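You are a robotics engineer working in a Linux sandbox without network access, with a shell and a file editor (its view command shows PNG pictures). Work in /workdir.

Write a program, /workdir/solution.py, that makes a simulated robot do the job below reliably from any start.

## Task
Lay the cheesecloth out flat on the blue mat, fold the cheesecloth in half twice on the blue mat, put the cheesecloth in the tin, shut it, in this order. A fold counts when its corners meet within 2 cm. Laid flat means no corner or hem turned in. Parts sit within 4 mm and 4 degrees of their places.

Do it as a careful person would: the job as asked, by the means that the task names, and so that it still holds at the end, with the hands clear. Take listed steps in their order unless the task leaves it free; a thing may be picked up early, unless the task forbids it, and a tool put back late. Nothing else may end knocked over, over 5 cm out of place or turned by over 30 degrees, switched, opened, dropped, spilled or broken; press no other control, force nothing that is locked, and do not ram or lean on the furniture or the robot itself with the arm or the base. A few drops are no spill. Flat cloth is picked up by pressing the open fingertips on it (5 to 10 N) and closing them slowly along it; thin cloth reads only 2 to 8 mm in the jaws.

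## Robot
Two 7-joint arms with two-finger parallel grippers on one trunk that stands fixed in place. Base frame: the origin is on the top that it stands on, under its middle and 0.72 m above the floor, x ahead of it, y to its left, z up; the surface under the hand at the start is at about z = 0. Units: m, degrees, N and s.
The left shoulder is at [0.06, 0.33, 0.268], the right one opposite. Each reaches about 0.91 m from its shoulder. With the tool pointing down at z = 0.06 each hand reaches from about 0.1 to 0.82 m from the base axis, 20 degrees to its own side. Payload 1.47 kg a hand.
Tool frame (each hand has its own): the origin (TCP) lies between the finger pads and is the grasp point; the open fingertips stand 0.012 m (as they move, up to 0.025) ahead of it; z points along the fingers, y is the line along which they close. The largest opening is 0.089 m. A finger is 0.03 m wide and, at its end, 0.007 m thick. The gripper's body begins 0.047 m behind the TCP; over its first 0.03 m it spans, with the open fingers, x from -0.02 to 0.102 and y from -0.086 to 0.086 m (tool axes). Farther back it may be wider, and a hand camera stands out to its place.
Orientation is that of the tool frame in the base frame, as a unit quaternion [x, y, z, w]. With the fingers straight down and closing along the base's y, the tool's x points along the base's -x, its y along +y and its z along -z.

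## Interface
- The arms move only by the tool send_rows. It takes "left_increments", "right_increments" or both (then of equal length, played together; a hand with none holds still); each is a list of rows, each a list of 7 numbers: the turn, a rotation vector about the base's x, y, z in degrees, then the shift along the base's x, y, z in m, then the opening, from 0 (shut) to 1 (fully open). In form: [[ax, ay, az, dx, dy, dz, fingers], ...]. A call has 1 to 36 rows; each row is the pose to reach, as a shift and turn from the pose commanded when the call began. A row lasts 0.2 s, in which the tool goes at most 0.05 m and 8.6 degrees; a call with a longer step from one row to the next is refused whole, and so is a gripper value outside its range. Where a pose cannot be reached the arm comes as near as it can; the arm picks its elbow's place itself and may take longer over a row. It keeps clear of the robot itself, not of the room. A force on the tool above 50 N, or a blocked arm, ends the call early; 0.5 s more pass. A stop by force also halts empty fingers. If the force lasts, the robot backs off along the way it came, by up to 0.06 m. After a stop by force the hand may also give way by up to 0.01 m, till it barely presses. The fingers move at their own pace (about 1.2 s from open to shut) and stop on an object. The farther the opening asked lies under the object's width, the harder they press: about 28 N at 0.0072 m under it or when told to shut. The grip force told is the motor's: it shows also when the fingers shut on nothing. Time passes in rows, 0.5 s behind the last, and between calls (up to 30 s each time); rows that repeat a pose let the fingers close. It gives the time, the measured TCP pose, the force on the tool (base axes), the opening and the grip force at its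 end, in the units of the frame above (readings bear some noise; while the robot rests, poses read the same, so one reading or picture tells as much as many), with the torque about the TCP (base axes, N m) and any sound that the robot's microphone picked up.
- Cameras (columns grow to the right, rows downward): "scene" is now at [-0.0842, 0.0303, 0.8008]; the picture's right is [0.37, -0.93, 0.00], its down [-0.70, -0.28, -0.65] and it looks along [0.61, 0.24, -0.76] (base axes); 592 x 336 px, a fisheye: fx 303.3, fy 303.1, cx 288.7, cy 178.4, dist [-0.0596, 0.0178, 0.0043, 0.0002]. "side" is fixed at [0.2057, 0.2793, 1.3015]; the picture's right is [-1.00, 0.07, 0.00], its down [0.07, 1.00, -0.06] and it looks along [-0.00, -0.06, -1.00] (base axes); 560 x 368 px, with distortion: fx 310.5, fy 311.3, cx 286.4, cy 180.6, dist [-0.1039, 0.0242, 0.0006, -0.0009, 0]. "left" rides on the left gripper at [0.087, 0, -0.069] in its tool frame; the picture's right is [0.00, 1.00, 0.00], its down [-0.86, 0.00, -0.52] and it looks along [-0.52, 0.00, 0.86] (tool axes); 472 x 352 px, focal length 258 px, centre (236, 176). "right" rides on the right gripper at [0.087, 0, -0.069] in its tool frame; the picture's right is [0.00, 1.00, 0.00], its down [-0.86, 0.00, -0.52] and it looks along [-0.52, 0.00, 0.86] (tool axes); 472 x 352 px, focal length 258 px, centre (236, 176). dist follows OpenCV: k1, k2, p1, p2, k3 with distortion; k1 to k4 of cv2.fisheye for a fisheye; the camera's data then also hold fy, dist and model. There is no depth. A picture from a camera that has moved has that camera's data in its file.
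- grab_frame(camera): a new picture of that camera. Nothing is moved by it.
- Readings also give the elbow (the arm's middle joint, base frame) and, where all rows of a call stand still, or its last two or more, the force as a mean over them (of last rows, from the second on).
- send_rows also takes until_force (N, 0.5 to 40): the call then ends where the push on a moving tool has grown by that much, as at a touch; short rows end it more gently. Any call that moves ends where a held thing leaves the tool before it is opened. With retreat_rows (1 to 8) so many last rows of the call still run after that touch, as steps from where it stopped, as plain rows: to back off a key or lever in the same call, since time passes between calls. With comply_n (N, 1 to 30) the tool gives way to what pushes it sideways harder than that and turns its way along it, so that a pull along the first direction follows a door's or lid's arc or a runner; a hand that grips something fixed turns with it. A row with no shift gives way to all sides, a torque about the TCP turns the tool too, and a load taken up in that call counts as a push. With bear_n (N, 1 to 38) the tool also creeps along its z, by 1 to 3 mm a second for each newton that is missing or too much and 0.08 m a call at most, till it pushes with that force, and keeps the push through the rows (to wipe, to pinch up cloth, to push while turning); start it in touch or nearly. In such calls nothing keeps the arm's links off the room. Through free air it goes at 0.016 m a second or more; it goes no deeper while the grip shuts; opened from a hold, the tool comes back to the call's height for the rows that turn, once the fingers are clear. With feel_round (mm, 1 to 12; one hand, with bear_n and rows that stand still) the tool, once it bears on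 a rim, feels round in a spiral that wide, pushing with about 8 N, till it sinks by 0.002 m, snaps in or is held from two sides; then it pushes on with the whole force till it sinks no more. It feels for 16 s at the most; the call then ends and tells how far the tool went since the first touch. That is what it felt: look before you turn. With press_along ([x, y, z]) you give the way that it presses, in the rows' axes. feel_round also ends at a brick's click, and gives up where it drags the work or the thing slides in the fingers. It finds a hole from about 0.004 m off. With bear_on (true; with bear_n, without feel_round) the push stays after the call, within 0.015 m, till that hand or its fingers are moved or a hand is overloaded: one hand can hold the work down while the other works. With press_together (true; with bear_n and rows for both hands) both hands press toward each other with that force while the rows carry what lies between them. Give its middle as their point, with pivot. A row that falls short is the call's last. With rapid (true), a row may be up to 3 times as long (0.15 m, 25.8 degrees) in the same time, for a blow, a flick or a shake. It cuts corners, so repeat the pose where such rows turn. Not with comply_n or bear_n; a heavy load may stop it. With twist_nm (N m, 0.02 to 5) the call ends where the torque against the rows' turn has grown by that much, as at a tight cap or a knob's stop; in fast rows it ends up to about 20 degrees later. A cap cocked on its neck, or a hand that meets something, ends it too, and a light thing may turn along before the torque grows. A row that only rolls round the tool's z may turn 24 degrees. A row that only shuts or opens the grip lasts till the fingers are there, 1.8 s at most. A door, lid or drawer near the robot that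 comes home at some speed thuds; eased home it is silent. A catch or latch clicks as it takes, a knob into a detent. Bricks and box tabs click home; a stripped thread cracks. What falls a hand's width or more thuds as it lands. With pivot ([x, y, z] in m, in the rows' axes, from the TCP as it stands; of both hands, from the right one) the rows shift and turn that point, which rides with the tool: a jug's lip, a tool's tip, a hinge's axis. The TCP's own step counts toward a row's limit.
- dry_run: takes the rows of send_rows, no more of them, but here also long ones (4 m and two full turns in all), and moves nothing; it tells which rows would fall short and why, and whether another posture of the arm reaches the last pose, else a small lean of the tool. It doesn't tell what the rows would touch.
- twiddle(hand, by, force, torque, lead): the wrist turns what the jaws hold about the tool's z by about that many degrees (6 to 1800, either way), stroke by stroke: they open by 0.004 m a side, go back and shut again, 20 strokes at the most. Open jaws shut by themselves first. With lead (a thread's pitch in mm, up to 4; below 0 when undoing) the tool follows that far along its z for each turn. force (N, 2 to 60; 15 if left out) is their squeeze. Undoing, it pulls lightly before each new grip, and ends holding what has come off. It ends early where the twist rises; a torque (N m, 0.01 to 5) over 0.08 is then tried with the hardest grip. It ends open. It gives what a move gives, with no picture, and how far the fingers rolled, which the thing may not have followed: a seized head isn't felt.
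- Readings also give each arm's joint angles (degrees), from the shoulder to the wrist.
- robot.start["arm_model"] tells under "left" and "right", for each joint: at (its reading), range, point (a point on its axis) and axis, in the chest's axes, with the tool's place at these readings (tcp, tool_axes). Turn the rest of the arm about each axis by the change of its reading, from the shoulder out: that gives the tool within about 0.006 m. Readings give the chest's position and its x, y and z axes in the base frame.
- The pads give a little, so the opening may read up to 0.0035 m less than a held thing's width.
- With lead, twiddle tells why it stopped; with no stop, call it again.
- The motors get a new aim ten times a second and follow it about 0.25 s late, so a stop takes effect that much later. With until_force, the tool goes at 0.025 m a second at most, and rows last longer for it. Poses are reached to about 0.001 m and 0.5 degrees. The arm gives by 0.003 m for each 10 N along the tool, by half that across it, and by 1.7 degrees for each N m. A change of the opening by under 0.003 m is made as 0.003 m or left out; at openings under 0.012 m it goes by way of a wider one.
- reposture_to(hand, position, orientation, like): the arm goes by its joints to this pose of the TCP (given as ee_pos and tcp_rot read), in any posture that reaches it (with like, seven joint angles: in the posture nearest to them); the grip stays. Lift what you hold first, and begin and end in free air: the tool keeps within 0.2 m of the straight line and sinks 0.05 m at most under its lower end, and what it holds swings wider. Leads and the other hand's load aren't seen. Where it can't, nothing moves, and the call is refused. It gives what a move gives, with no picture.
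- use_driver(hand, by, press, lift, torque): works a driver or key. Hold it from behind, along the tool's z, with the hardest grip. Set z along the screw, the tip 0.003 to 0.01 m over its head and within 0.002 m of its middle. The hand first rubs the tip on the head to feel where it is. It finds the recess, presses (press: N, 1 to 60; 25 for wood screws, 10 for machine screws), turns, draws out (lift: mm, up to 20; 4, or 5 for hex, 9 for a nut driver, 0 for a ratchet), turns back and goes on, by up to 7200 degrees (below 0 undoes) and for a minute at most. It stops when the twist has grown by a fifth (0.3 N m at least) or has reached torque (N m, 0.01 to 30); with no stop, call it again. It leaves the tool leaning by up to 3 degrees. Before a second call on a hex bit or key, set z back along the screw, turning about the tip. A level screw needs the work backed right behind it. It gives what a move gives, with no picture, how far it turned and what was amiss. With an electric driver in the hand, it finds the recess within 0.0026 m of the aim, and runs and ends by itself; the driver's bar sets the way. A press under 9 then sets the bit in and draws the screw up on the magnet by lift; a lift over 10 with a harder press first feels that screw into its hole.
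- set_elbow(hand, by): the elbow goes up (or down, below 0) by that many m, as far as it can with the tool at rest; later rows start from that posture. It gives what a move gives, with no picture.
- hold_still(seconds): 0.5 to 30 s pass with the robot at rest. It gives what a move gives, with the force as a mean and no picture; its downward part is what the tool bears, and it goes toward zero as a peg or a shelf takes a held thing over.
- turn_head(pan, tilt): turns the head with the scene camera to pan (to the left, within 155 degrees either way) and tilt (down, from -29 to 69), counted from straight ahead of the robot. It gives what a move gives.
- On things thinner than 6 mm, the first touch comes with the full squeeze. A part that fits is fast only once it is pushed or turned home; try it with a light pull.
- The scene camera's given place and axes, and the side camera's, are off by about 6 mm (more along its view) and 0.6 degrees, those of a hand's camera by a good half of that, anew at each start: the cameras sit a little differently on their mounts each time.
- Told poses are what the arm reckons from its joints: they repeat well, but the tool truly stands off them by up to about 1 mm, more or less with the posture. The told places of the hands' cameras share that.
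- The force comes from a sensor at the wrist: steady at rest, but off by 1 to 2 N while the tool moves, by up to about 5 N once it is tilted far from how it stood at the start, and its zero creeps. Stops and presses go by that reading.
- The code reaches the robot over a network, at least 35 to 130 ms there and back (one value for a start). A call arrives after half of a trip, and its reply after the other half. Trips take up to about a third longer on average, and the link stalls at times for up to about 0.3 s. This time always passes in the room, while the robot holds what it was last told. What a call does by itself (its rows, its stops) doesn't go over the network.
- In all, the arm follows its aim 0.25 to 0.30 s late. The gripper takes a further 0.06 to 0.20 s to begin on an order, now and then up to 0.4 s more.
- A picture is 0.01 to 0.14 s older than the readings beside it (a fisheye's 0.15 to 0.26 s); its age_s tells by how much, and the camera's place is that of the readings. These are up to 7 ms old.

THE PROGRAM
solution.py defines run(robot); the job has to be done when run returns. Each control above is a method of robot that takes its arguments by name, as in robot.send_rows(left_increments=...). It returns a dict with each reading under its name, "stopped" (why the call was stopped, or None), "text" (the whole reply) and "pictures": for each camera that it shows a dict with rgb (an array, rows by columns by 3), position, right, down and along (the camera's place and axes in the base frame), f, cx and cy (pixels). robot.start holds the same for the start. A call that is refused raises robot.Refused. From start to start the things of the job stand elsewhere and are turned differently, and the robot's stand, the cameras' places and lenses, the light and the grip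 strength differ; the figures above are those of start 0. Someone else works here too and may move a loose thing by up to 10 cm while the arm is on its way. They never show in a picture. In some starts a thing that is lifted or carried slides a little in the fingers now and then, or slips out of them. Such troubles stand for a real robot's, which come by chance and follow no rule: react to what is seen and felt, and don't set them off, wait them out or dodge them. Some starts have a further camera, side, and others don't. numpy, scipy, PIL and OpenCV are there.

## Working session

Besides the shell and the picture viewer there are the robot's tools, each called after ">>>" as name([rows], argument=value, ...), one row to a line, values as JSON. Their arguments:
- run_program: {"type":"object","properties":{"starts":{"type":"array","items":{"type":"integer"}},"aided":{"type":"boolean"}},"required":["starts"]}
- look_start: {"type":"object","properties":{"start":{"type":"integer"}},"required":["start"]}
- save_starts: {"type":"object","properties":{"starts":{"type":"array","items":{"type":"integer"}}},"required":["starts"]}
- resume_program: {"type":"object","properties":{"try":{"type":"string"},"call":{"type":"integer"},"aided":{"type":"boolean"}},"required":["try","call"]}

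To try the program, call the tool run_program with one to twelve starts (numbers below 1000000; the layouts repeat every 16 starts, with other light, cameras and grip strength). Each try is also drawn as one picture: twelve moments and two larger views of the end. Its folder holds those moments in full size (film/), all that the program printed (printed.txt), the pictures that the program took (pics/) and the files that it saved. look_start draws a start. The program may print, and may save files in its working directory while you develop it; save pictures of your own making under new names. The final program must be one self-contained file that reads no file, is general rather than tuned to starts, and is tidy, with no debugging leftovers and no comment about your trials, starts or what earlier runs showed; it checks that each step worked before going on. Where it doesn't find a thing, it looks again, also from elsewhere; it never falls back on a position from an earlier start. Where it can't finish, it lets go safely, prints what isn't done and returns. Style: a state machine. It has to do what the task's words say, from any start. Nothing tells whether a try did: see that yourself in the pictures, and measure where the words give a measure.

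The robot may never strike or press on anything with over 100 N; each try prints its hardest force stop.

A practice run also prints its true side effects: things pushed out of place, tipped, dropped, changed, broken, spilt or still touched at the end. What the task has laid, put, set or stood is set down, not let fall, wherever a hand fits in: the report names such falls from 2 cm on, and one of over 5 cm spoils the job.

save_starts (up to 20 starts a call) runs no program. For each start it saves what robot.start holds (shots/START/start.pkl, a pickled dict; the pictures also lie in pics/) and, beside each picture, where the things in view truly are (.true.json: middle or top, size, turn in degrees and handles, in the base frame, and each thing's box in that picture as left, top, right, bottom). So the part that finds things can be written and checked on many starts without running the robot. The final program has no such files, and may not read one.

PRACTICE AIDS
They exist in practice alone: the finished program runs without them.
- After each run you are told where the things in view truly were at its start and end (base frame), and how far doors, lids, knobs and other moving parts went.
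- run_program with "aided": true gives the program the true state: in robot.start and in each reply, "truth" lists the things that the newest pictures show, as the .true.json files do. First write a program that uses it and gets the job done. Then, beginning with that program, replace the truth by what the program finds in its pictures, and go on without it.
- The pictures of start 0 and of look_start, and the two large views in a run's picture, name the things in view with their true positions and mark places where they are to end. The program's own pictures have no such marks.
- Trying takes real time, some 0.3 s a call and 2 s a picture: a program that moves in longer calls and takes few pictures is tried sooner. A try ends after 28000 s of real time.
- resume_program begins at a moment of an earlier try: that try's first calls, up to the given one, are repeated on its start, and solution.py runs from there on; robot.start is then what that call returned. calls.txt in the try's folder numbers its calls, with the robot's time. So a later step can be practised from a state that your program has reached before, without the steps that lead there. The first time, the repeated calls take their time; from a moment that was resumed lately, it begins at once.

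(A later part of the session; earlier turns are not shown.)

```bash
cd /workdir; cat src/a_geo.py src/b_body.py
```

```text
"""Lays a cheesecloth flat on the mat, folds it twice, puts it in the tin and shuts the tin."""
import math
from contextlib import suppress
from dataclasses import dataclass, replace

import cv2
import numpy as np
from scipy import ndimage, optimize
from scipy.spatial.transform import Rotation

HANDS = ('left', 'right')
OTHER = {'left': 'right', 'right': 'left'}
SHOULDER = {'left': np.array([0.06, 0.33]), 'right': np.array([0.06, -0.33])}
JAW = 0.0887                                # widest opening
TIPS = 0.025                                # from the TCP to the shut fingertips
EYE = np.array([0.087, 0.0, -0.069])        # the hand camera in the tool frame
MOUNT_PLAY = np.array([0.003, 0.003, 0.004, 0.006, 0.006, 0.006])     # how far off its mount may be, m and rad
HAND_BALLS = np.array([[0, -0.035, -0.06, 0.033], [0, 0.035, -0.06, 0.033], [0, 0, -0.11, 0.045], [0.075, 0, -0.08, 0.033],
                       [0.045, 0, -0.12, 0.025], [0, 0, -0.17, 0.043], [0, 0, -0.24, 0.048]])      # x, y, z, radius
UP = np.array([0.0, 0.0, 1.0])
FINGERS_DOWN = Rotation.from_quat([0, 1, 0, 0])

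MAT_TOP = 0.003
CLOTH_SIDE = 0.298
TIN_SIDE, TIN_RIM = 0.216, 0.05
LID_SIDE, LID_TOP, LID_SHUT = 0.224, 0.019, 0.056       # its top on the table and on the tin


class Setback(Exception):
    """A step did not go as planned; the job looks again and goes on from what it sees."""


# ---------------------------------------------------------------- geometry

def unit(degrees):
    return np.array([math.cos(math.radians(degrees)), math.sin(math.radians(degrees))])


def heading(v):
    return math.degrees(math.atan2(v[1], v[0]))


def wrap(degrees, period=360):
    return (degrees + period / 2) % period - period / 2


def length(v):
    return float(np.linalg.norm(v))


def direction(v):
    return v / length(v)


def cross(a, b):
    return a[..., 0] * b[..., 1] - a[..., 1] * b[..., 0]


def azimuth(hand, point):
    return heading(np.asarray(point)[:2] - SHOULDER[hand])


def relief(hand, point, way=None):
    """The lean that eases the arm: fingertips inward at a point near the shoulder, outward at a far one.
    With way, the lean keeps to that line."""
    outward = unit(azimuth(hand, point))
    if way is not None:
        outward = way * math.copysign(1, way @ outward)
    return outward if length(np.asarray(point)[:2] - SHOULDER[hand]) > 0.45 else -outward


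def wrist_yaw(hand, point, yaw):
    """The same yaw, counted within the range that the wrist has at that point."""
    middle = azimuth(hand, point) - 180
    return middle + wrap(yaw - middle)


class Pose:
    """A tool pose. The jaws close along yaw + 90 and the camera stands toward yaw + 180.
    lean is a level vector that says where the fingertips point; its length is in degrees."""

    def __init__(self, pos, yaw, lean=(0, 0)):
        self.pos, self.yaw, self.lean = np.array(pos, float), float(yaw), np.array(lean, float)
        self.rot = Rotation.from_rotvec([self.lean[1], -self.lean[0], 0], degrees=True) \
            * Rotation.from_euler('z', self.yaw, degrees=True) * FINGERS_DOWN

    @classmethod
    def placing(cls, tool_point, place, yaw, lean=(0, 0)):
        """The pose that brings a point of the tool to a place."""
        pose = cls(place, yaw, lean)
        return pose.moved(-pose.rot.apply(tool_point))

    @classmethod
    def tips_at(cls, place, yaw, lean=(0, 0)):
        return cls.placing([0, 0, TIPS], place, yaw, lean)

    @property
    def tips(self):
        return self.pos + self.rot.apply([0, 0, TIPS])

    def moved(self, shift):
        return Pose(self.pos + shift, self.yaw, self.lean)

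    def toward(self, other, share):
        return Pose(self.pos + (other.pos - self.pos) * share, self.yaw + (other.yaw - self.yaw) * share,
                    self.lean + (other.lean - self.lean) * share)

    def angle_to(self, other):
        return math.degrees((other.rot * self.rot.inv()).magnitude())

    def room_to(self, other):
        """The space between two hands at these poses."""
        mine, theirs = (pose.pos + pose.rot.apply(HAND_BALLS[:, :3]) for pose in (self, other))
        return (np.linalg.norm(mine[:, None] - theirs, axis=2) - HAND_BALLS[:, 3:] - HAND_BALLS[:, 3]).min()


class ArmModel:
    """Foresees the joint angles and the elbow's place, which the robot picks by itself."""

    def __init__(self, hand, model, chest):
        self.hand, self.zero = hand, np.radians(model['at'])
        self.points, self.tcp = np.array(model['point']) + chest, np.array(model['tcp']) + chest
        self.axes = np.array([direction(np.array(axis)) for axis in model['axis']])
        self.tool = np.array(model['tool_axes']).T

    def forward(self, joints):
        """The TCP, the tool's axes, and a point on and the axis of each joint."""
        turn, shift, points, axes = np.eye(3), np.zeros(3), [], []
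        for point, axis, angle in zip(self.points, self.axes, joints - self.zero):
            points.append(turn @ point + shift)
            axes.append(turn @ axis)
            step = cv2.Rodrigues(axis * angle)[0]
            turn, shift = turn @ step, shift + turn @ (point - step @ point)
        return turn @ self.tcp + shift, turn @ self.tool, np.array(points), np.array(axes)

    def solve(self, joints, pose, steps, movable=1.0):
        """The joints (degrees) that reach the pose with the least change, the elbow, and what error is left."""
        joints, goal = np.radians(joints), pose.rot.as_matrix()
        for _ in range(steps):
            tcp, tool, points, axes = self.forward(joints)
            error = np.r_[pose.pos - tcp, 0.3 * cv2.Rodrigues(goal @ tool.T)[0].ravel()]
            if length(error) < 5e-4:
                break
            jacobian = np.vstack([np.cross(axes, tcp - points).T, 0.3 * axes.T]) * movable
            change = jacobian.T @ np.linalg.solve(jacobian @ jacobian.T + 1e-5 * np.eye(6), error)
            joints = joints + change / max(1, length(change) / 0.6)
        return np.degrees(joints), points[3], length(error)

    def upright(self, pose):
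        """The posture for a pose that has the elbow straight above the line from shoulder to wrist."""
        side = -1 if self.hand == 'left' else 1
        bearing = azimuth(self.hand, pose.pos - pose.rot.apply([0, 0, 0.25]))
        guess = [side * bearing, 0, 0, 120, 0, 60, -side * (pose.yaw - bearing + 180)]
        return self.solve(guess, pose, 14, np.array([1, 1, 0, 1, 1, 1, 1]))


# ---------------------------------------------------------------- the arms

class Body:
    """Moves the arms. It keeps them from stretching fully, winding up, or backing an elbow into the room."""
    ROW = 0.2

    def __init__(self, robot):
        self.robot, self.now = robot, dict(robot.start)
        chest = np.array(robot.start['chest position'])
        self.model = {h: ArmModel(h, robot.start['arm_model'][h], chest) for h in HANDS}
        self.grip = {h: min(1.0, self.gap(h) / JAW) for h in HANDS}
        self.elbow_limit = -0.05

    def gap(self, hand):
        return self.now[hand + '_finger_gap']

    def joints(self, hand):
        return self.now[hand + '_joint angles']

    def pose(self, hand):
        pos, rot = np.array(self.now[hand + '_ee_pos']), Rotation.from_quat(self.now[hand + '_tcp_rot'])
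        z = rot.apply([0, 0, 1])
        lean = unit(heading(z)) * math.degrees(math.atan2(length(z[:2]), -z[2]))
        yaw = heading((Rotation.from_rotvec([-lean[1], lean[0], 0], degrees=True) * rot).apply([-1, 0, 0]))
        wound = azimuth(hand, pos) - 180 + self.joints(hand)[6] * (1 if hand == 'left' else -1)
        return Pose(pos, wound + wrap(yaw - wound), lean)

    def call(self, control, **arguments):
        try:
            reply = getattr(self.robot, control)(**arguments)
        except self.robot.Refused as refusal:
            raise Setback(f'{control} was refused: {refusal}') from None
        self.now.update(reply)
        return reply

    def picture(self, camera):
        return self.call('grab_frame', camera=camera)['pictures'][camera]

    def sound(self, posture, spare=0.0):
        """Whether a posture keeps within the limits; spare (0 to 1) asks for room beyond them."""
        joints, elbow, error = posture
        return (error < 0.004 and 20 + 30 * spare < joints[3] < 178 - 8 * spare and abs(joints[6]) < 174 - 4 * spare
                and elbow[0] > max(self.elbow_limit + 0.04, -0.04) * spare + self.elbow_limit * (1 - spare))

    def easy(self, hand, pose, spare=1.0):
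        return (pose.pos + pose.rot.apply(EYE))[0] > self.elbow_limit and self.sound(self.model[hand].upright(pose), spare)

    def eased(self, hand, place, yaw, way=None, lean=(0, 0), spare=1.0):
        """The fingertips at a place, the tool leaning no more than the arm needs: along way, or else radially."""
        for more in range(0, 50, 5):
            pose = Pose.tips_at(place, yaw, lean + more * relief(hand, place, way))
            if self.easy(hand, pose, spare):
                return pose
        raise Setback(f'the {hand} hand does not reach {np.round(place, 2)}')

    def route(self, goals, speed, turn):
        """Rows for each hand through its poses; the hands pass their poses together."""
        goals = {h: g if isinstance(g, list) else [g] for h, g in goals.items()}
        last, rows = {h: self.pose(h) for h in goals}, {h: [] for h in goals}
        for i in range(max(map(len, goals.values()))):
            ahead = {h: g[min(i, len(g) - 1)] for h, g in goals.items()}
            seconds = max(max(length(ahead[h].pos - last[h].pos) / speed,
                              math.hypot(ahead[h].yaw - last[h].yaw, length(ahead[h].lean - last[h].lean)) / turn)
                          for h in goals)
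            count = max(1, math.ceil(seconds / self.ROW - 0.01))
            for h in goals:
                rows[h] += [last[h].toward(ahead[h], k / count) for k in range(1, count + 1)]
            last = ahead
        return rows

    def passable(self, hand, rows):
        joints = self.joints(hand)
        for pose in rows:
            posture = self.model[hand].solve(joints, pose, 4)
            joints = posture[0]
            if not self.sound(posture):
                return False
        return True

    def apart(self, rows):
        """Whether the hands keep clear of each other."""
        here = {hand: self.pose(hand) for hand in HANDS}
        count = len(next(iter(rows.values())))
        least = min(0.012, here['left'].room_to(here['right']) - 0.002)
        return all(left.room_to(right) > least for left, right in zip(*(rows.get(h, [here[h]] * count) for h in HANDS)))

    def relieved(self, hand, rows):
        """The same path of the fingertips, the tool leaning by as much more as the arm needs to pass."""
        rise = np.minimum(1, 3 * np.arange(1, len(rows) + 1) / len(rows))
        for more in range(0, 35, 5):
            for shares in (np.minimum(rise, np.r_[rise[-2::-1], 0]), rise):
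                leaning = [Pose.tips_at(pose.tips, pose.yaw, pose.lean + more * share * relief(hand, pose.tips))
                           for pose, share in zip(rows, shares)]
                if self.passable(hand, leaning):
                    return leaning
        return rows

    def play(self, rows, grips=None, **options):
        """Sends the rows, in as many calls as it takes. grips gives each hand's opening, one for all rows or one each."""
        count = len(next(iter(rows.values())))
        grips = {h: np.broadcast_to((grips or {}).get(h, self.grip[h]), count) for h in rows}
        done = 0
        while done < count:
            starts = {h: self.pose(h) for h in rows}
            end = min(count, done + 36)
            end = next((i for i in range(done + 1, end) if any(abs(rows[h][i].yaw - starts[h].yaw) > 150 for h in rows)), end)
            increments = {h + '_increments': [[*(pose.rot * starts[h].rot.inv()).as_rotvec(degrees=True).tolist(),
                                               *(pose.pos - starts[h].pos).tolist(), float(grip)]
                                              for pose, grip in zip(rows[h][done:end], grips[h][done:end])] for h in rows}
            self.grip.update({h: float(grips[h][end - 1]) for h in rows})
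            reply = self.call('send_rows', **increments, **options)
            if reply['stopped']:
                break
            done = end
        return reply

    def move(self, goals, speed=0.22, turn=38, grips=None, wait=0, may_lean=False, **options):
        """Moves the hands along straight lines. With a stop asked for in options, tells whether that stop came."""
        rows = self.route(goals, speed, turn)
        if may_lean:
            rows = self.route({h: self.relieved(h, poses) for h, poses in rows.items()}, min(0.24, 1.5 * speed), turn)
        for hand, poses in rows.items():
            if not self.passable(hand, poses):
                raise Setback(f'the {hand} arm cannot go straight to {poses[-1].pos.round(2)}')
            poses += poses[-1:] * wait
        if not self.apart(rows):
            raise Setback('the hands would come too near each other')
        stopped = self.play(rows, grips, **options)['stopped']
        if stopped and 'left the tool' in stopped and all(self.grip[hand] > 0 for hand in rows):
            return self.move(goals, speed, turn, grips, wait, may_lean, **options)     # open jaws have merely come off the cloth
        if stopped and not options:
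            raise Setback(stopped)
        for hand, poses in rows.items():
            if not options and length(poses[-1].pos - self.pose(hand).pos) > 0.015:
                raise Setback(f'the {hand} hand fell short of {poses[-1].pos.round(2)}')
        return bool(stopped)

    def direct(self, hand, poses):
        """Whether the hand had best go through the poses in straight lines, rather than take a new posture."""
        here, rows = self.pose(hand), self.route({hand: poses}, 0.22, 38)
        return (length(poses[0].pos - here.pos) < 0.35 and abs(poses[0].yaw - here.yaw) < 65 and abs(self.joints(hand)[2]) < 25
                and self.passable(hand, rows[hand]) and self.apart(rows))

    def reposture(self, hand, pose):
        """Goes to a pose by the joints. Where the robot finds no such way, it goes in straight lines, first up and ahead."""
        posture = self.model[hand].upright(pose)
        if not self.sound(posture):
            raise Setback(f'the {hand} hand does not reach {pose.pos.round(2)}')
        try:
            self.call('reposture_to', hand=hand, position=pose.pos.tolist(), orientation=pose.rot.as_quat().tolist(),
                      like=posture[0].tolist())
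        except Setback:
            here = self.pose(hand)
            self.move({hand: [self.eased(hand, np.maximum(here.tips, [0.3, -1, 0.18]), here.yaw), pose]}, may_lean=True)

    def go(self, hand, pose):
        """Takes an empty hand to a pose, from free air to free air, and opens it."""
        if self.direct(hand, [pose]):
            self.move({hand: pose}, grips={hand: 1.0})
            return
        self.reposture(hand, pose)
        if self.grip[hand] < 0.95:
            self.set_grips({hand: 1.0})

    def hover(self, poses, opening, height=0.05):
        """Brings empty hands to that height over their poses."""
        for hand, pose in poses.items():
            if not self.direct(hand, [pose.moved(height * UP), pose]):
                self.reposture(hand, self.eased(hand, pose.tips + (height + 0.04) * UP, pose.yaw))
        self.move({h: pose.moved(height * UP) for h, pose in poses.items()}, grips=dict.fromkeys(poses, opening))

    def close_together(self):
        return length(self.pose('left').tips - self.pose('right').tips) < 0.19

    def withdraw(self, hands):
        """Lifts open hands clear: away from their own arm's foot where they are close to it, and the right one away from the left."""
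        if self.close_together():
            self.move({hand: self.pose(hand).moved(0.05 * UP) for hand in hands})
            if 'right' in hands:
                self.move({'right': self.pose('right').moved([0, -0.2, 0.04])}, may_lean=True)
            return
        goals = {}
        for hand in hands:
            here = self.pose(hand)
            away = np.r_[unit(azimuth(hand, here.tips)), 0] * max(0, 0.16 - length(here.tips[:2] - SHOULDER[hand]))
            goals[hand] = [here.moved(0.035 * UP + 0.3 * away), self.eased(hand, here.tips + 0.09 * UP + away, here.yaw)]
        self.move(goals, may_lean=True)

    def park(self, hand):
        pose = Pose.tips_at([0.38, 0.56, 0.2], -150) if hand == 'left' else Pose.tips_at([0.40, -0.42, 0.2], -180)
        if length(pose.pos - self.pose(hand).pos) > 0.02:
            self.go(hand, pose)

    def set_grips(self, grips):
        self.call('send_rows', **{h + '_increments': [[0] * 6 + [grip]] for h, grip in grips.items()})
        self.grip.update(grips)

    def view_pose(self, hand, point, height, yaws=None):
        """An easy pose from which the hand's camera, that high up, has the point in the part of its picture above the fingers."""
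        here, options = self.pose(hand), []
        for yaw in yaws if yaws is not None else [here.yaw, *range(-360, 0, 45)]:
            yaw = wrist_yaw(hand, point, yaw)
            for lean in (15, 0, 30, -15):
                eye = np.r_[point[:2] - unit(yaw) * height * math.tan(math.radians(22 - lean)), height]
                pose = Pose.placing(EYE, eye, yaw, -unit(yaw) * lean)
                options.append((abs(yaw - here.yaw) + 3 * abs(lean - 12) + 200 * length(pose.pos - here.pos), pose))
        for _, pose in sorted(options, key=lambda option: option[0]):
            if self.easy(hand, pose):
                return pose
        raise Setback(f'the {hand} camera cannot be brought over {np.round(point, 2)}')
```

```bash
cd /workdir; sed -n 1,420p src/d_job.py
```

```text
# ---------------------------------------------------------------- handling cloth

PINCH = 0.45            # the opening from which flat cloth is pinched up
PINCH_AT = 0.032        # the middle of a pinch at a corner, along the hem that the jaws close along ...
PINCH_IN = 0.012        # ... and in from that hem
DIAGONAL_SPAN = 0.338   # the least distance of hands that hold opposite corners taut
HEM_SPAN = 0.207        # that of hands at the two ends of a hem
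STRIP_TAKE = 0.052      # how much of the strip's end the jaws take in
PACKET_TAKE = 0.052     # how much of the packet they take in
STRIP_SKEW, FAR_IN, NEAR_IN, BY_EDGE, FLAP = 0, 0.017, 0.012, False, 0.038
SIDES = {'left': 1, 'right': -1}


@dataclass
class Spot:
    """Where to pinch: the place, the way in which the jaws close, the yaw that suits best,
    the heading in which the cloth leaves the hand, and whether that is surely at a corner."""
    place: np.ndarray
    way: np.ndarray
    suits: float
    leaves: float
    cornered: bool = False

    @classmethod
    def at_corner(cls, corner, hem, along=PINCH_AT):
        """A pinch that closes along the corner's first (0) or second (1) hem."""
        way = corner.hems[hem]
        return cls(corner.tip + way * along + corner.hems[1 - hem] * PINCH_IN, way,
                   heading(way) + (90 if hem else -90), heading(-corner.out), corner.score > 0.5)


class Fingers:
    """Takes hold of cloth, carries it and lets it go."""

    def __init__(self, body, scene):
        self.body, self.scene = body, scene
        self.twist = {}         # for a hand that holds cloth: its yaw less the heading in which the cloth leaves it ...
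        self.cornered = {}      # ... and whether it surely holds a corner

    def holds(self, hand):
        return self.body.grip[hand] == 0 and self.body.gap(hand) > 0.0012

    def check_hold(self, hands):
        for hand in hands:
            if not self.holds(hand):
                raise Setback(f'the {hand} hand holds no cloth')

    @staticmethod
    def jaw_yaw(hand, place, way, suits):
        yaws = [wrist_yaw(hand, place, heading(way) + turn) for turn in (90, -90)]
        return min((y for y in yaws if abs(y - azimuth(hand, place) + 180) < 165), key=lambda y: abs(wrap(y - suits)))

    @staticmethod
    def on_edge(pose):
        """Where the tool leans across its jaws, it is the lower edges of the fingertips that are to stand on their place."""
        across = pose.lean @ unit(pose.yaw)
        return pose.moved(0.014 * np.sign(round(across)) * np.r_[unit(pose.yaw), math.sin(math.radians(across))])

    def pinch_pose(self, hand, spot):
        yaw = self.jaw_yaw(hand, spot.place, spot.way, spot.suits)
        return self.on_edge(self.body.eased(hand, [*spot.place, MAT_TOP + 0.004], yaw, unit(yaw), spare=0.4))

    def rub(self, ways, start, end, force, tilt=lambda opening: 0):
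        """Bears on the cloth with the fingertips and changes their opening slowly. For each hand, ways points to the finger
        that stays in place, if one does; tilt gives, for an opening, how many degrees the tool is to lean that way."""
        openings = np.linspace(start, end, max(4, round(abs(end - start) * 18)) + 1)
        openings = [start, start, *(o for o in openings if not 0 < o < 0.14), end]
        rows = {}
        for hand, way in ways.items():
            here = self.body.pose(hand)
            rows[hand] = [Pose.tips_at(here.tips + np.r_[way * (start - o) * JAW / 2, 0], here.yaw, here.lean + way * (tilt(o) - tilt(start)))
                          for o in openings]
        self.body.play(rows, dict.fromkeys(ways, np.array(openings)), bear_n=force)

    def pinch(self, spots):
        """Pinches up one layer at each hand's spot; tells whether all hands hold."""
        body = self.body
        poses = {hand: self.pinch_pose(hand, spot) for hand, spot in spots.items()}
        for hand, spot in spots.items():
            self.twist[hand], self.cornered[hand] = poses[hand].yaw - spot.leaves, spot.cornered
        body.hover(poses, PINCH)
        body.move(poses, speed=0.12)
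        self.rub(dict.fromkeys(poses, np.zeros(2)), PINCH, 0.0, 7)
        body.move({hand: pose.moved(0.025 * UP) for hand, pose in poses.items()})
        return all(map(self.holds, poses))

    def scoop(self, spots, layers, take, leans=None):
        """Takes all layers by their edge: one fingertip pins them, the other slides along the mat and pushes the edge up to it.
        The spots lie on that edge; the left hand's camera checks them once more. Gives the hands' poses."""
        body, scene, wide = self.body, self.scene, (take + 0.006) / JAW

        def tilt(opening):
            """What keeps one fingertip on the mat while the other stands on the layers."""
            return math.degrees(math.atan2(0.0011 * layers, max(opening * JAW, 0.008) + 0.005))

        def astride(hand, edge):
            spot = spots[hand]
            yaw, lean = self.jaw_yaw(hand, edge, spot.way, spot.suits), tilt(wide) * spot.way + (leans or {}).get(hand, 0)
            return self.on_edge(Pose.tips_at([*(edge + spot.way * (take - wide * JAW / 2)), MAT_TOP + 0.007], yaw, lean))

        body.hover({hand: astride(hand, spot.place) for hand, spot in spots.items()}, wide)
        cloth, first = scene.cloth('left', scene.camera('left')), spots['left']
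        shift = cloth and cloth.rim(first.place, -first.way) - first.place
        if cloth is None or length(shift) > 0.012:
            raise Setback('the cloth is not where it was')
        poses = {hand: astride(hand, spot.place + shift) for hand, spot in spots.items()}
        body.move({hand: [pose.moved(0.03 * UP), pose] for hand, pose in poses.items()}, speed=0.1)
        self.rub({hand: spot.way for hand, spot in spots.items()}, wide, 0.0, 14, tilt)
        return {hand: body.pose(hand) for hand in spots}

    def check_layers(self, scooped, way, thickest):
        """Lifts a scooped edge a little. Where a layer stays behind on the mat, or the edge is rolled up in the jaws, it lays it back."""
        def lifted(inward, up):
            return {hand: pose.moved(np.r_[inward * way, up]) for hand, pose in scooped.items()}

        rolled = max(map(self.body.gap, scooped)) > thickest
        if not rolled:
            self.body.move({hand: [lifted(0.005, 0.02)[hand], lifted(0.04, 0.055)[hand]] for hand in scooped}, speed=0.1)
            if all(map(self.holds, scooped)) and not self.scene.cloth_beyond(self.scene.camera('left'), scooped['left'].tips[:2], -way):
                return
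            self.body.move({hand: lifted(0.0, 0.02)[hand] for hand in scooped}, speed=0.06)
        self.body.move(lifted(0.0, 0.006), speed=0.06)
        self.release(scooped, 0.55, -way)
        raise Setback('the edge has rolled up' if rolled else 'a layer was missed')

    def smooth(self, hand, pose, out):
        """Flattens a curled corner: one fingertip pins the cloth at the pose, the other strokes outward and bears on the tips."""
        body = self.body
        body.move({hand: body.pose(hand).moved(0.04 * UP)})
        body.move({hand: pose.moved(0.04 * UP)}, grips={hand: 0.0}, wait=2)
        body.move({hand: pose}, speed=0.05)
        self.rub({hand: -out}, 0.0, 0.6, 10, lambda opening: np.interp(opening, [0.5, 0.6], [0, 6]))
        body.withdraw([hand])

    def knead(self, hand, pin, out, layers, openings):
        """Pins the cloth with one fingertip; the other rubs out from there, back, and out again, to these openings."""
        body, yaw = self.body, self.jaw_yaw(hand, pin, out, self.body.pose(hand).yaw)
        pose = self.on_edge(body.eased(hand, [*pin, MAT_TOP + 0.003 + 0.0015 * layers], yaw, unit(yaw), spare=0.3))
        body.hover({hand: pose}, 0.0, 0.04)
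        body.set_grips({hand: 0.0})
        body.move({hand: pose}, speed=0.08)
        for start, end in zip([0.0, *openings], openings):
            self.rub({hand: -out}, start, end, 7)
        body.withdraw([hand])

    def yaw_for(self, hand, leaves, *places):
        """The yaw at which the cloth leaves a hand with that heading, as far as the wrist allows at all the places."""
        bearings = [azimuth(hand, place) for place in places]
        low, high = max(bearings) - 335, min(bearings) - 25
        return float(np.clip((low + high) / 2 + wrap(leaves + self.twist[hand] - (low + high) / 2), low, high))

    def abreast(self, x, y, z, span, yaws, way=None):
        """Poses for both hands, side by side."""
        return {h: self.body.eased(h, [x, y + sign * span / 2, z], yaws[h], way) for h, sign in SIDES.items()}

    def carry(self, *stages, **options):
        self.body.move({hand: [stage[hand] for stage in stages] for hand in stages[0]}, may_lean=True, **options)
        self.check_hold(stages[0])

    def stretch(self, most):
        """Draws the hands apart till the cloth between them is taut; gives their distance."""
        body = self.body
        here = {hand: body.pose(hand) for hand in HANDS}
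        way = direction(here['left'].tips - here['right'].tips)
        body.move({h: here[h].moved(sign * way * most / 2) for h, sign in SIDES.items()}, speed=0.025, may_lean=True, until_force=2.5)
        self.check_hold(HANDS)
        return length(body.pose('left').tips - body.pose('right').tips)

    def release(self, hands, opening=0.55, toward=(0, 0)):
        """Opens the jaws clear of the table. With toward, only the finger on that side moves."""
        body, rows = self.body, {}
        shares = np.array([0.25, 0.5, 0.75, 1, 1, 1])
        for hand in hands:
            here = body.pose(hand)
            shift = np.r_[toward, abs(here.rot.apply([0, 1, 0])[2])] * opening * JAW / 2
            rows[hand] = [here.moved(shift * share) for share in shares]
        body.play(rows, dict.fromkeys(hands, shares * opening))

    def let_go(self, hands):
        self.release(hands)
        self.body.withdraw(hands)


# ---------------------------------------------------------------- the job

HEAP, LAID, FOLDED_ONCE, FOLDED_TWICE, STOWED, SHUT = range(6)
STEPS = ('lay the cloth out flat', 'fold it once', 'fold it again', 'put it in the tin', 'shut the tin')


class Job:
    """The state machine: each state does one step and returns the next state."""
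    MOST_SETBACKS = 24

    def __init__(self, robot):
        self.body = Body(robot)
        self.scene = Scene(self.body)
        self.fingers = Fingers(self.body, self.scene)
        self.stage = HEAP                   # how far the job has come, unless the next look shows otherwise
        self.surveyed = False
        self.cloth_at = self.cloth = self.tin = self.lid = self.lid_place = None
        self.lid_hold = None                # while the lid is held: the fingertips' height over it and the tool's lean
        self.holder = None                  # the hand from which the cloth hangs while it is drawn out
        self.loose_end = None               # where the corners of a cloth that is still folded are known to lie
        self.handovers = self.misses = self.mends = 0

    def run(self):
        state, setbacks = self.survey, 0
        while state:
            try:
                state = state()
            except Setback as setback:
                print(f'{state.__name__}: {setback}')
                setbacks += 1
                state = self.recover if setbacks < self.MOST_SETBACKS else self.give_up

    # ---- looking

    def survey(self):
        """Finds the mat and the table's edge, and calibrates both cameras on the mat."""
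        body, scene = self.body, self.scene
        body.park('left')
        first = scene.find_mat()
        body.elbow_limit = scene.mat_high[0] - 0.58
        scene.calibrate('right', first)
        scene.find_table_edge(remounted(first[0], scene.mount['right']))
        body.park('right')
        scene.calibrate('left')
        self.cloth_at = np.array([scene.edge_x - 0.2, scene.mat_low[1] - 0.17])
        self.surveyed = True
        return self.assess

    def see_cloth(self, hand, point, height, yaws=None):
        cloth = self.scene.cloth(hand, self.scene.look(hand, point, height, yaws))
        if cloth is None:
            raise Setback('the cloth is not in sight')
        return cloth

    def find_cloth(self):
        """The whole cloth as seen from above, looking first where it was left."""
        scene, seen = self.scene, None
        height = {HEAP: 0.36, LAID: 0.42, FOLDED_ONCE: 0.34, FOLDED_TWICE: 0.28}[self.stage]
        for point in (self.cloth_at, (scene.mat_low + scene.mat_high) / 2, (scene.edge_x - 0.2, -0.15)):
            for more in (0.0, 0.03):
                hand = 'left' if point[1] > (0.26 if self.stage < FOLDED_ONCE else 0.05) else 'right'
                self.body.park(OTHER[hand])
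                with suppress(Setback):
                    seen = scene.cloth(hand, scene.look(hand, point, height + more, [-180, -135, -225] if self.stage == HEAP else [-180])) or seen
                if seen is None or seen.in_sight.all():
                    break
                point = seen.middle
            if seen:
                return seen
        return None

    def on_mat(self, cloth):
        return ((cloth.edge > self.scene.mat_low - 0.02) & (cloth.edge < self.scene.mat_high + 0.025)).all()

    def square_tips(self):
        """The cloth's near left, near right, far right and far left corners."""
        yaw = wrap(self.cloth.box().yaw, 90)
        return np.array([self.cloth.tip_toward(unit(yaw + turn)) for turn in (135, -135, -45, 45)])

    def assess(self):
        """Checks the last step by the cloth's shape; a cloth that is not as it should be is laid out anew."""
        cloth = self.cloth = self.find_cloth()
        if cloth is None:
            return self.fetch_back
        self.cloth_at, box = cloth.middle, cloth.box()
        if self.on_mat(cloth) and cloth.area > 0.92 * box.length * box.width and cloth.crease() < 0.05:
            if cloth.area > 0.96 * CLOTH_SIDE ** 2 and abs(wrap(box.yaw, 90)) < 20 and length(cloth.bluntest()[1]) < 0.017:
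                self.stage = LAID
                return self.fold_once
            if self.stage == FOLDED_ONCE and -0.008 < box.length - CLOTH_SIDE < 0.014 and -0.003 < box.width - CLOTH_SIDE / 2 < 0.014:
                return self.fold_twice
            if self.stage == FOLDED_TWICE and box.length < CLOTH_SIDE / 2 + 0.02 and box.width > CLOTH_SIDE / 2 - 0.012 \
                    and cloth.crease() < 0.012:
                return self.stow
        if self.stage == LAID and self.mends < 4 and self.on_mat(cloth) and cloth.area > 0.75 * CLOTH_SIDE ** 2:
            return self.mend
        if self.stage != HEAP:
            self.stage = HEAP
            raise Setback('the cloth does not lie as it should')
        return self.take_heap

    # ---- laying out

    @staticmethod
    def corner_spot(hand, corner):
        """The right hand takes a corner at its tip. The left one takes it some way along a hem,
        so that the cloth will fold a little off its diagonal."""
        if hand == 'right':
            return Spot.at_corner(corner, 1)
        return replace(Spot.at_corner(corner, 1, float(np.clip(corner.runs[1] - 0.03, PINCH_AT, 0.06))), suits=-160)

    def take_heap(self):
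        """Takes hold of the heap, by a corner if one shows. After a miss it tries the next best spot."""
        cloth = self.cloth
        corners = sorted(cloth.corners, key=lambda c: -c.score * min(sum(c.runs), 0.2) * length(c.tip - cloth.middle))
        corners = [corner for corner in corners if corner.score > 0.05]
        if self.loose_end is not None:
            corners.insert(0, cloth.corner_toward(direction(self.loose_end - cloth.middle)))
        spots = [{hand: self.corner_spot(hand, corner) for hand in HANDS} for corner in corners]
        spots += [dict.fromkeys(HANDS, Spot((cloth.middle + 3 * cloth.tip_toward(unit(way))) / 4, unit(way), -180, way + 180))
                  for way in (0, -90, 90, 180)]
        options = [[(hand, spot[hand]) for hand in ('right', 'left') if self.within_reach(hand, spot[hand])] for spot in spots]
        options = [hands[0] for hands in options if hands]
        if not options:
            raise Setback('the cloth lies out of reach')
        hand, spot = options[self.misses % len(options)]
        self.misses += 1
        self.body.park(OTHER[hand])
        if not self.fingers.pinch({hand: spot}):
            raise Setback('the heap was missed')
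        self.holder, self.loose_end, self.handovers, self.misses = hand, None, 0, 0
        return self.draw_out

    def within_reach(self, hand, spot):
        place = spot.place
        if not (0.15 < place[0] < self.scene.edge_x - 0.012 and place[1] < self.scene.mat_high[1] - 0.02
                and 0.22 < length(place - SHOULDER[hand]) < 0.74 and length(place - SHOULDER[OTHER[hand]]) > 0.2):
            return False
        try:
            return self.body.easy(hand, self.fingers.pinch_pose(hand, spot).moved(0.05 * UP), 0.2)
        except Setback:
            return False

    def draw_out(self):
        """Lets the cloth hang from one hand and draws it out on the table; its farthest corner trails behind."""
        body, fingers, hand = self.body, self.fingers, self.holder
        x, side = float(np.clip(self.scene.edge_x - 0.15, 0.32, 0.38)), SIDES[hand]
        end = self.scene.mat_low[1] + (0.32 if hand == 'left' else -0.28)
        start = end - 0.48 * side
        here, yaw = body.pose(hand), fingers.yaw_for(hand, -90 * side, (x, start), (x, end))
        top = body.eased(hand, [x, start, 0.36], yaw)
        between = here.tips * 0.6 + top.tips * 0.4
        rising = body.eased(hand, [*between[:2], min(between[2] + 0.08, 0.35)], (here.yaw + yaw) / 2)
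        fingers.carry({hand: rising}, {hand: top}, wait=2)
        fingers.carry(*({hand: body.eased(hand, [x, y, z], yaw)} for y, z in ((start + 0.33 * side, 0.05), (end, 0.025))), speed=0.18)
        return self.take_trailing_corner

    def take_second(self, hand, point, yaws, choose):
        """Looks, and pinches the spot that choose picks; tries again where the fingers come up empty."""
        for _ in range(3):
            spot = choose(self.see_cloth(hand, point, 0.3, yaws))
            self.fingers.check_hold([OTHER[hand]])
            if length(spot.place - self.body.pose(OTHER[hand]).tips[:2]) < 0.17:
                self.cloth_at, self.loose_end = spot.place, spot.place
                raise Setback('the cloth has not opened out')
            if self.fingers.pinch({hand: spot}):
                return
            self.body.withdraw([hand])
        raise Setback('the corner was missed')

    def take_trailing_corner(self):
        """Takes that corner too. Unless the hands then hold the ends of a diagonal, the one with the poorer hold lets go."""
        body, fingers, first = self.body, self.fingers, self.holder
        second, held = OTHER[first], body.pose(first).tips[:2]

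        def trailing(cloth):
            farthest = cloth.edge[np.argmax(np.linalg.norm(cloth.edge - held, axis=1))]
            return self.corner_spot(second, cloth.corner_toward(direction(farthest - held)))

        self.take_second(second, held - [0, 0.3 * SIDES[first]], [-180, -180 + 45 * SIDES[second]], trailing)
        span = float(np.clip(length(body.pose(second).tips[:2] - held), 0.2, 0.3))
        fingers.carry(fingers.abreast(0.38, self.aside(), 0.26, span, self.facing_yaws()))
        span = fingers.stretch(0.42 - span)
        right_suits = abs(wrap(fingers.twist['right'] - 135)) < 30
        if right_suits and span > DIAGONAL_SPAN:
            return self.halve
        self.handovers += 1
        if self.handovers > 6:
            raise Setback('no two opposite corners were found')
        keep_right = right_suits and fingers.cornered['right'] and span > CLOTH_SIDE - 0.01 and self.handovers % 3
        self.holder = 'right' if keep_right else second
        fingers.let_go([OTHER[self.holder]])
        body.park(OTHER[self.holder])
        return self.draw_out

    def aside(self):
        """The y at which the triangle is laid, its side corner clear of the mat's rim."""
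        return min(0.0, self.scene.mat_low[1] - 0.03)

    def facing_yaws(self):
        return {h: self.fingers.yaw_for(h, -90 * side, *((x, self.aside() + 0.18 * side) for x in (0.18, self.scene.edge_x)))
                for h, side in SIDES.items()}

    def halve(self):
        """Lays the cloth down as a triangle, one side corner standing out toward the robot."""
        body, fingers, edge_x = self.body, self.fingers, self.scene.edge_x
        start, end, y, yaws = max(0.175, edge_x - 0.31), edge_x - 0.025, self.aside(), self.facing_yaws()
        span = length(body.pose('left').tips - body.pose('right').tips) - 0.015
        fingers.carry(fingers.abreast(start, y, 0.26, span, yaws), wait=2)
        fingers.carry(fingers.abreast(start + 0.16, y, 0.07, span, yaws), fingers.abreast(end, y, 0.012, span, yaws), speed=0.15)
        fingers.let_go(['left'])
        return self.take_side_corner

    def take_side_corner(self):
        held = self.body.pose('right').tips[:2]
        self.take_second('left', held + [-0.15, 0.17], [-180, -135, -225], lambda cloth: Spot.at_corner(cloth.corner_toward(unit(180)), 0))
        return self.lay

    def lay(self):
        """With two neighbouring corners held: lets the cloth hang, then draws it over the table's edge onto the mat."""
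        body, fingers, scene, ahead = self.body, self.fingers, self.scene, unit(0)
        foot, drop, beyond = SHOULDER['left'], CLOTH_SIDE - 0.02, scene.edge_x + 0.04
        end, y = max(scene.mat_high[0] - 0.022 - drop, foot[0] + 0.08), scene.mat_low[1] + 0.175
        beside_foot = math.sqrt(max(0, 0.104 ** 2 - (end - foot[0]) ** 2))
        if abs(y + HEM_SPAN / 2 - foot[1]) < beside_foot:
            y = foot[1] + beside_foot - HEM_SPAN / 2
        yaws = {h: fingers.yaw_for(h, -45 * sign, (0.25, y + 0.11 * sign), (beyond, y + 0.11 * sign)) for h, sign in SIDES.items()}
        here = {hand: body.pose(hand) for hand in HANDS}
        span = min(length(here['left'].tips - here['right'].tips), CLOTH_SIDE - 0.11)
        hang = fingers.abreast(scene.edge_x - 0.08, y - 0.05, 0.29, span, yaws, ahead)
        fingers.carry({h: body.eased(h, (2 * here[h].tips + hang[h].tips) / 3 + 0.06 * UP, (2 * here[h].yaw + yaws[h]) / 3)
                       for h in HANDS}, hang)
        span = fingers.stretch(0.10) - 0.006
        if abs(span - HEM_SPAN) > 0.025:
            raise Setback('the hands do not hold the ends of one hem')
```

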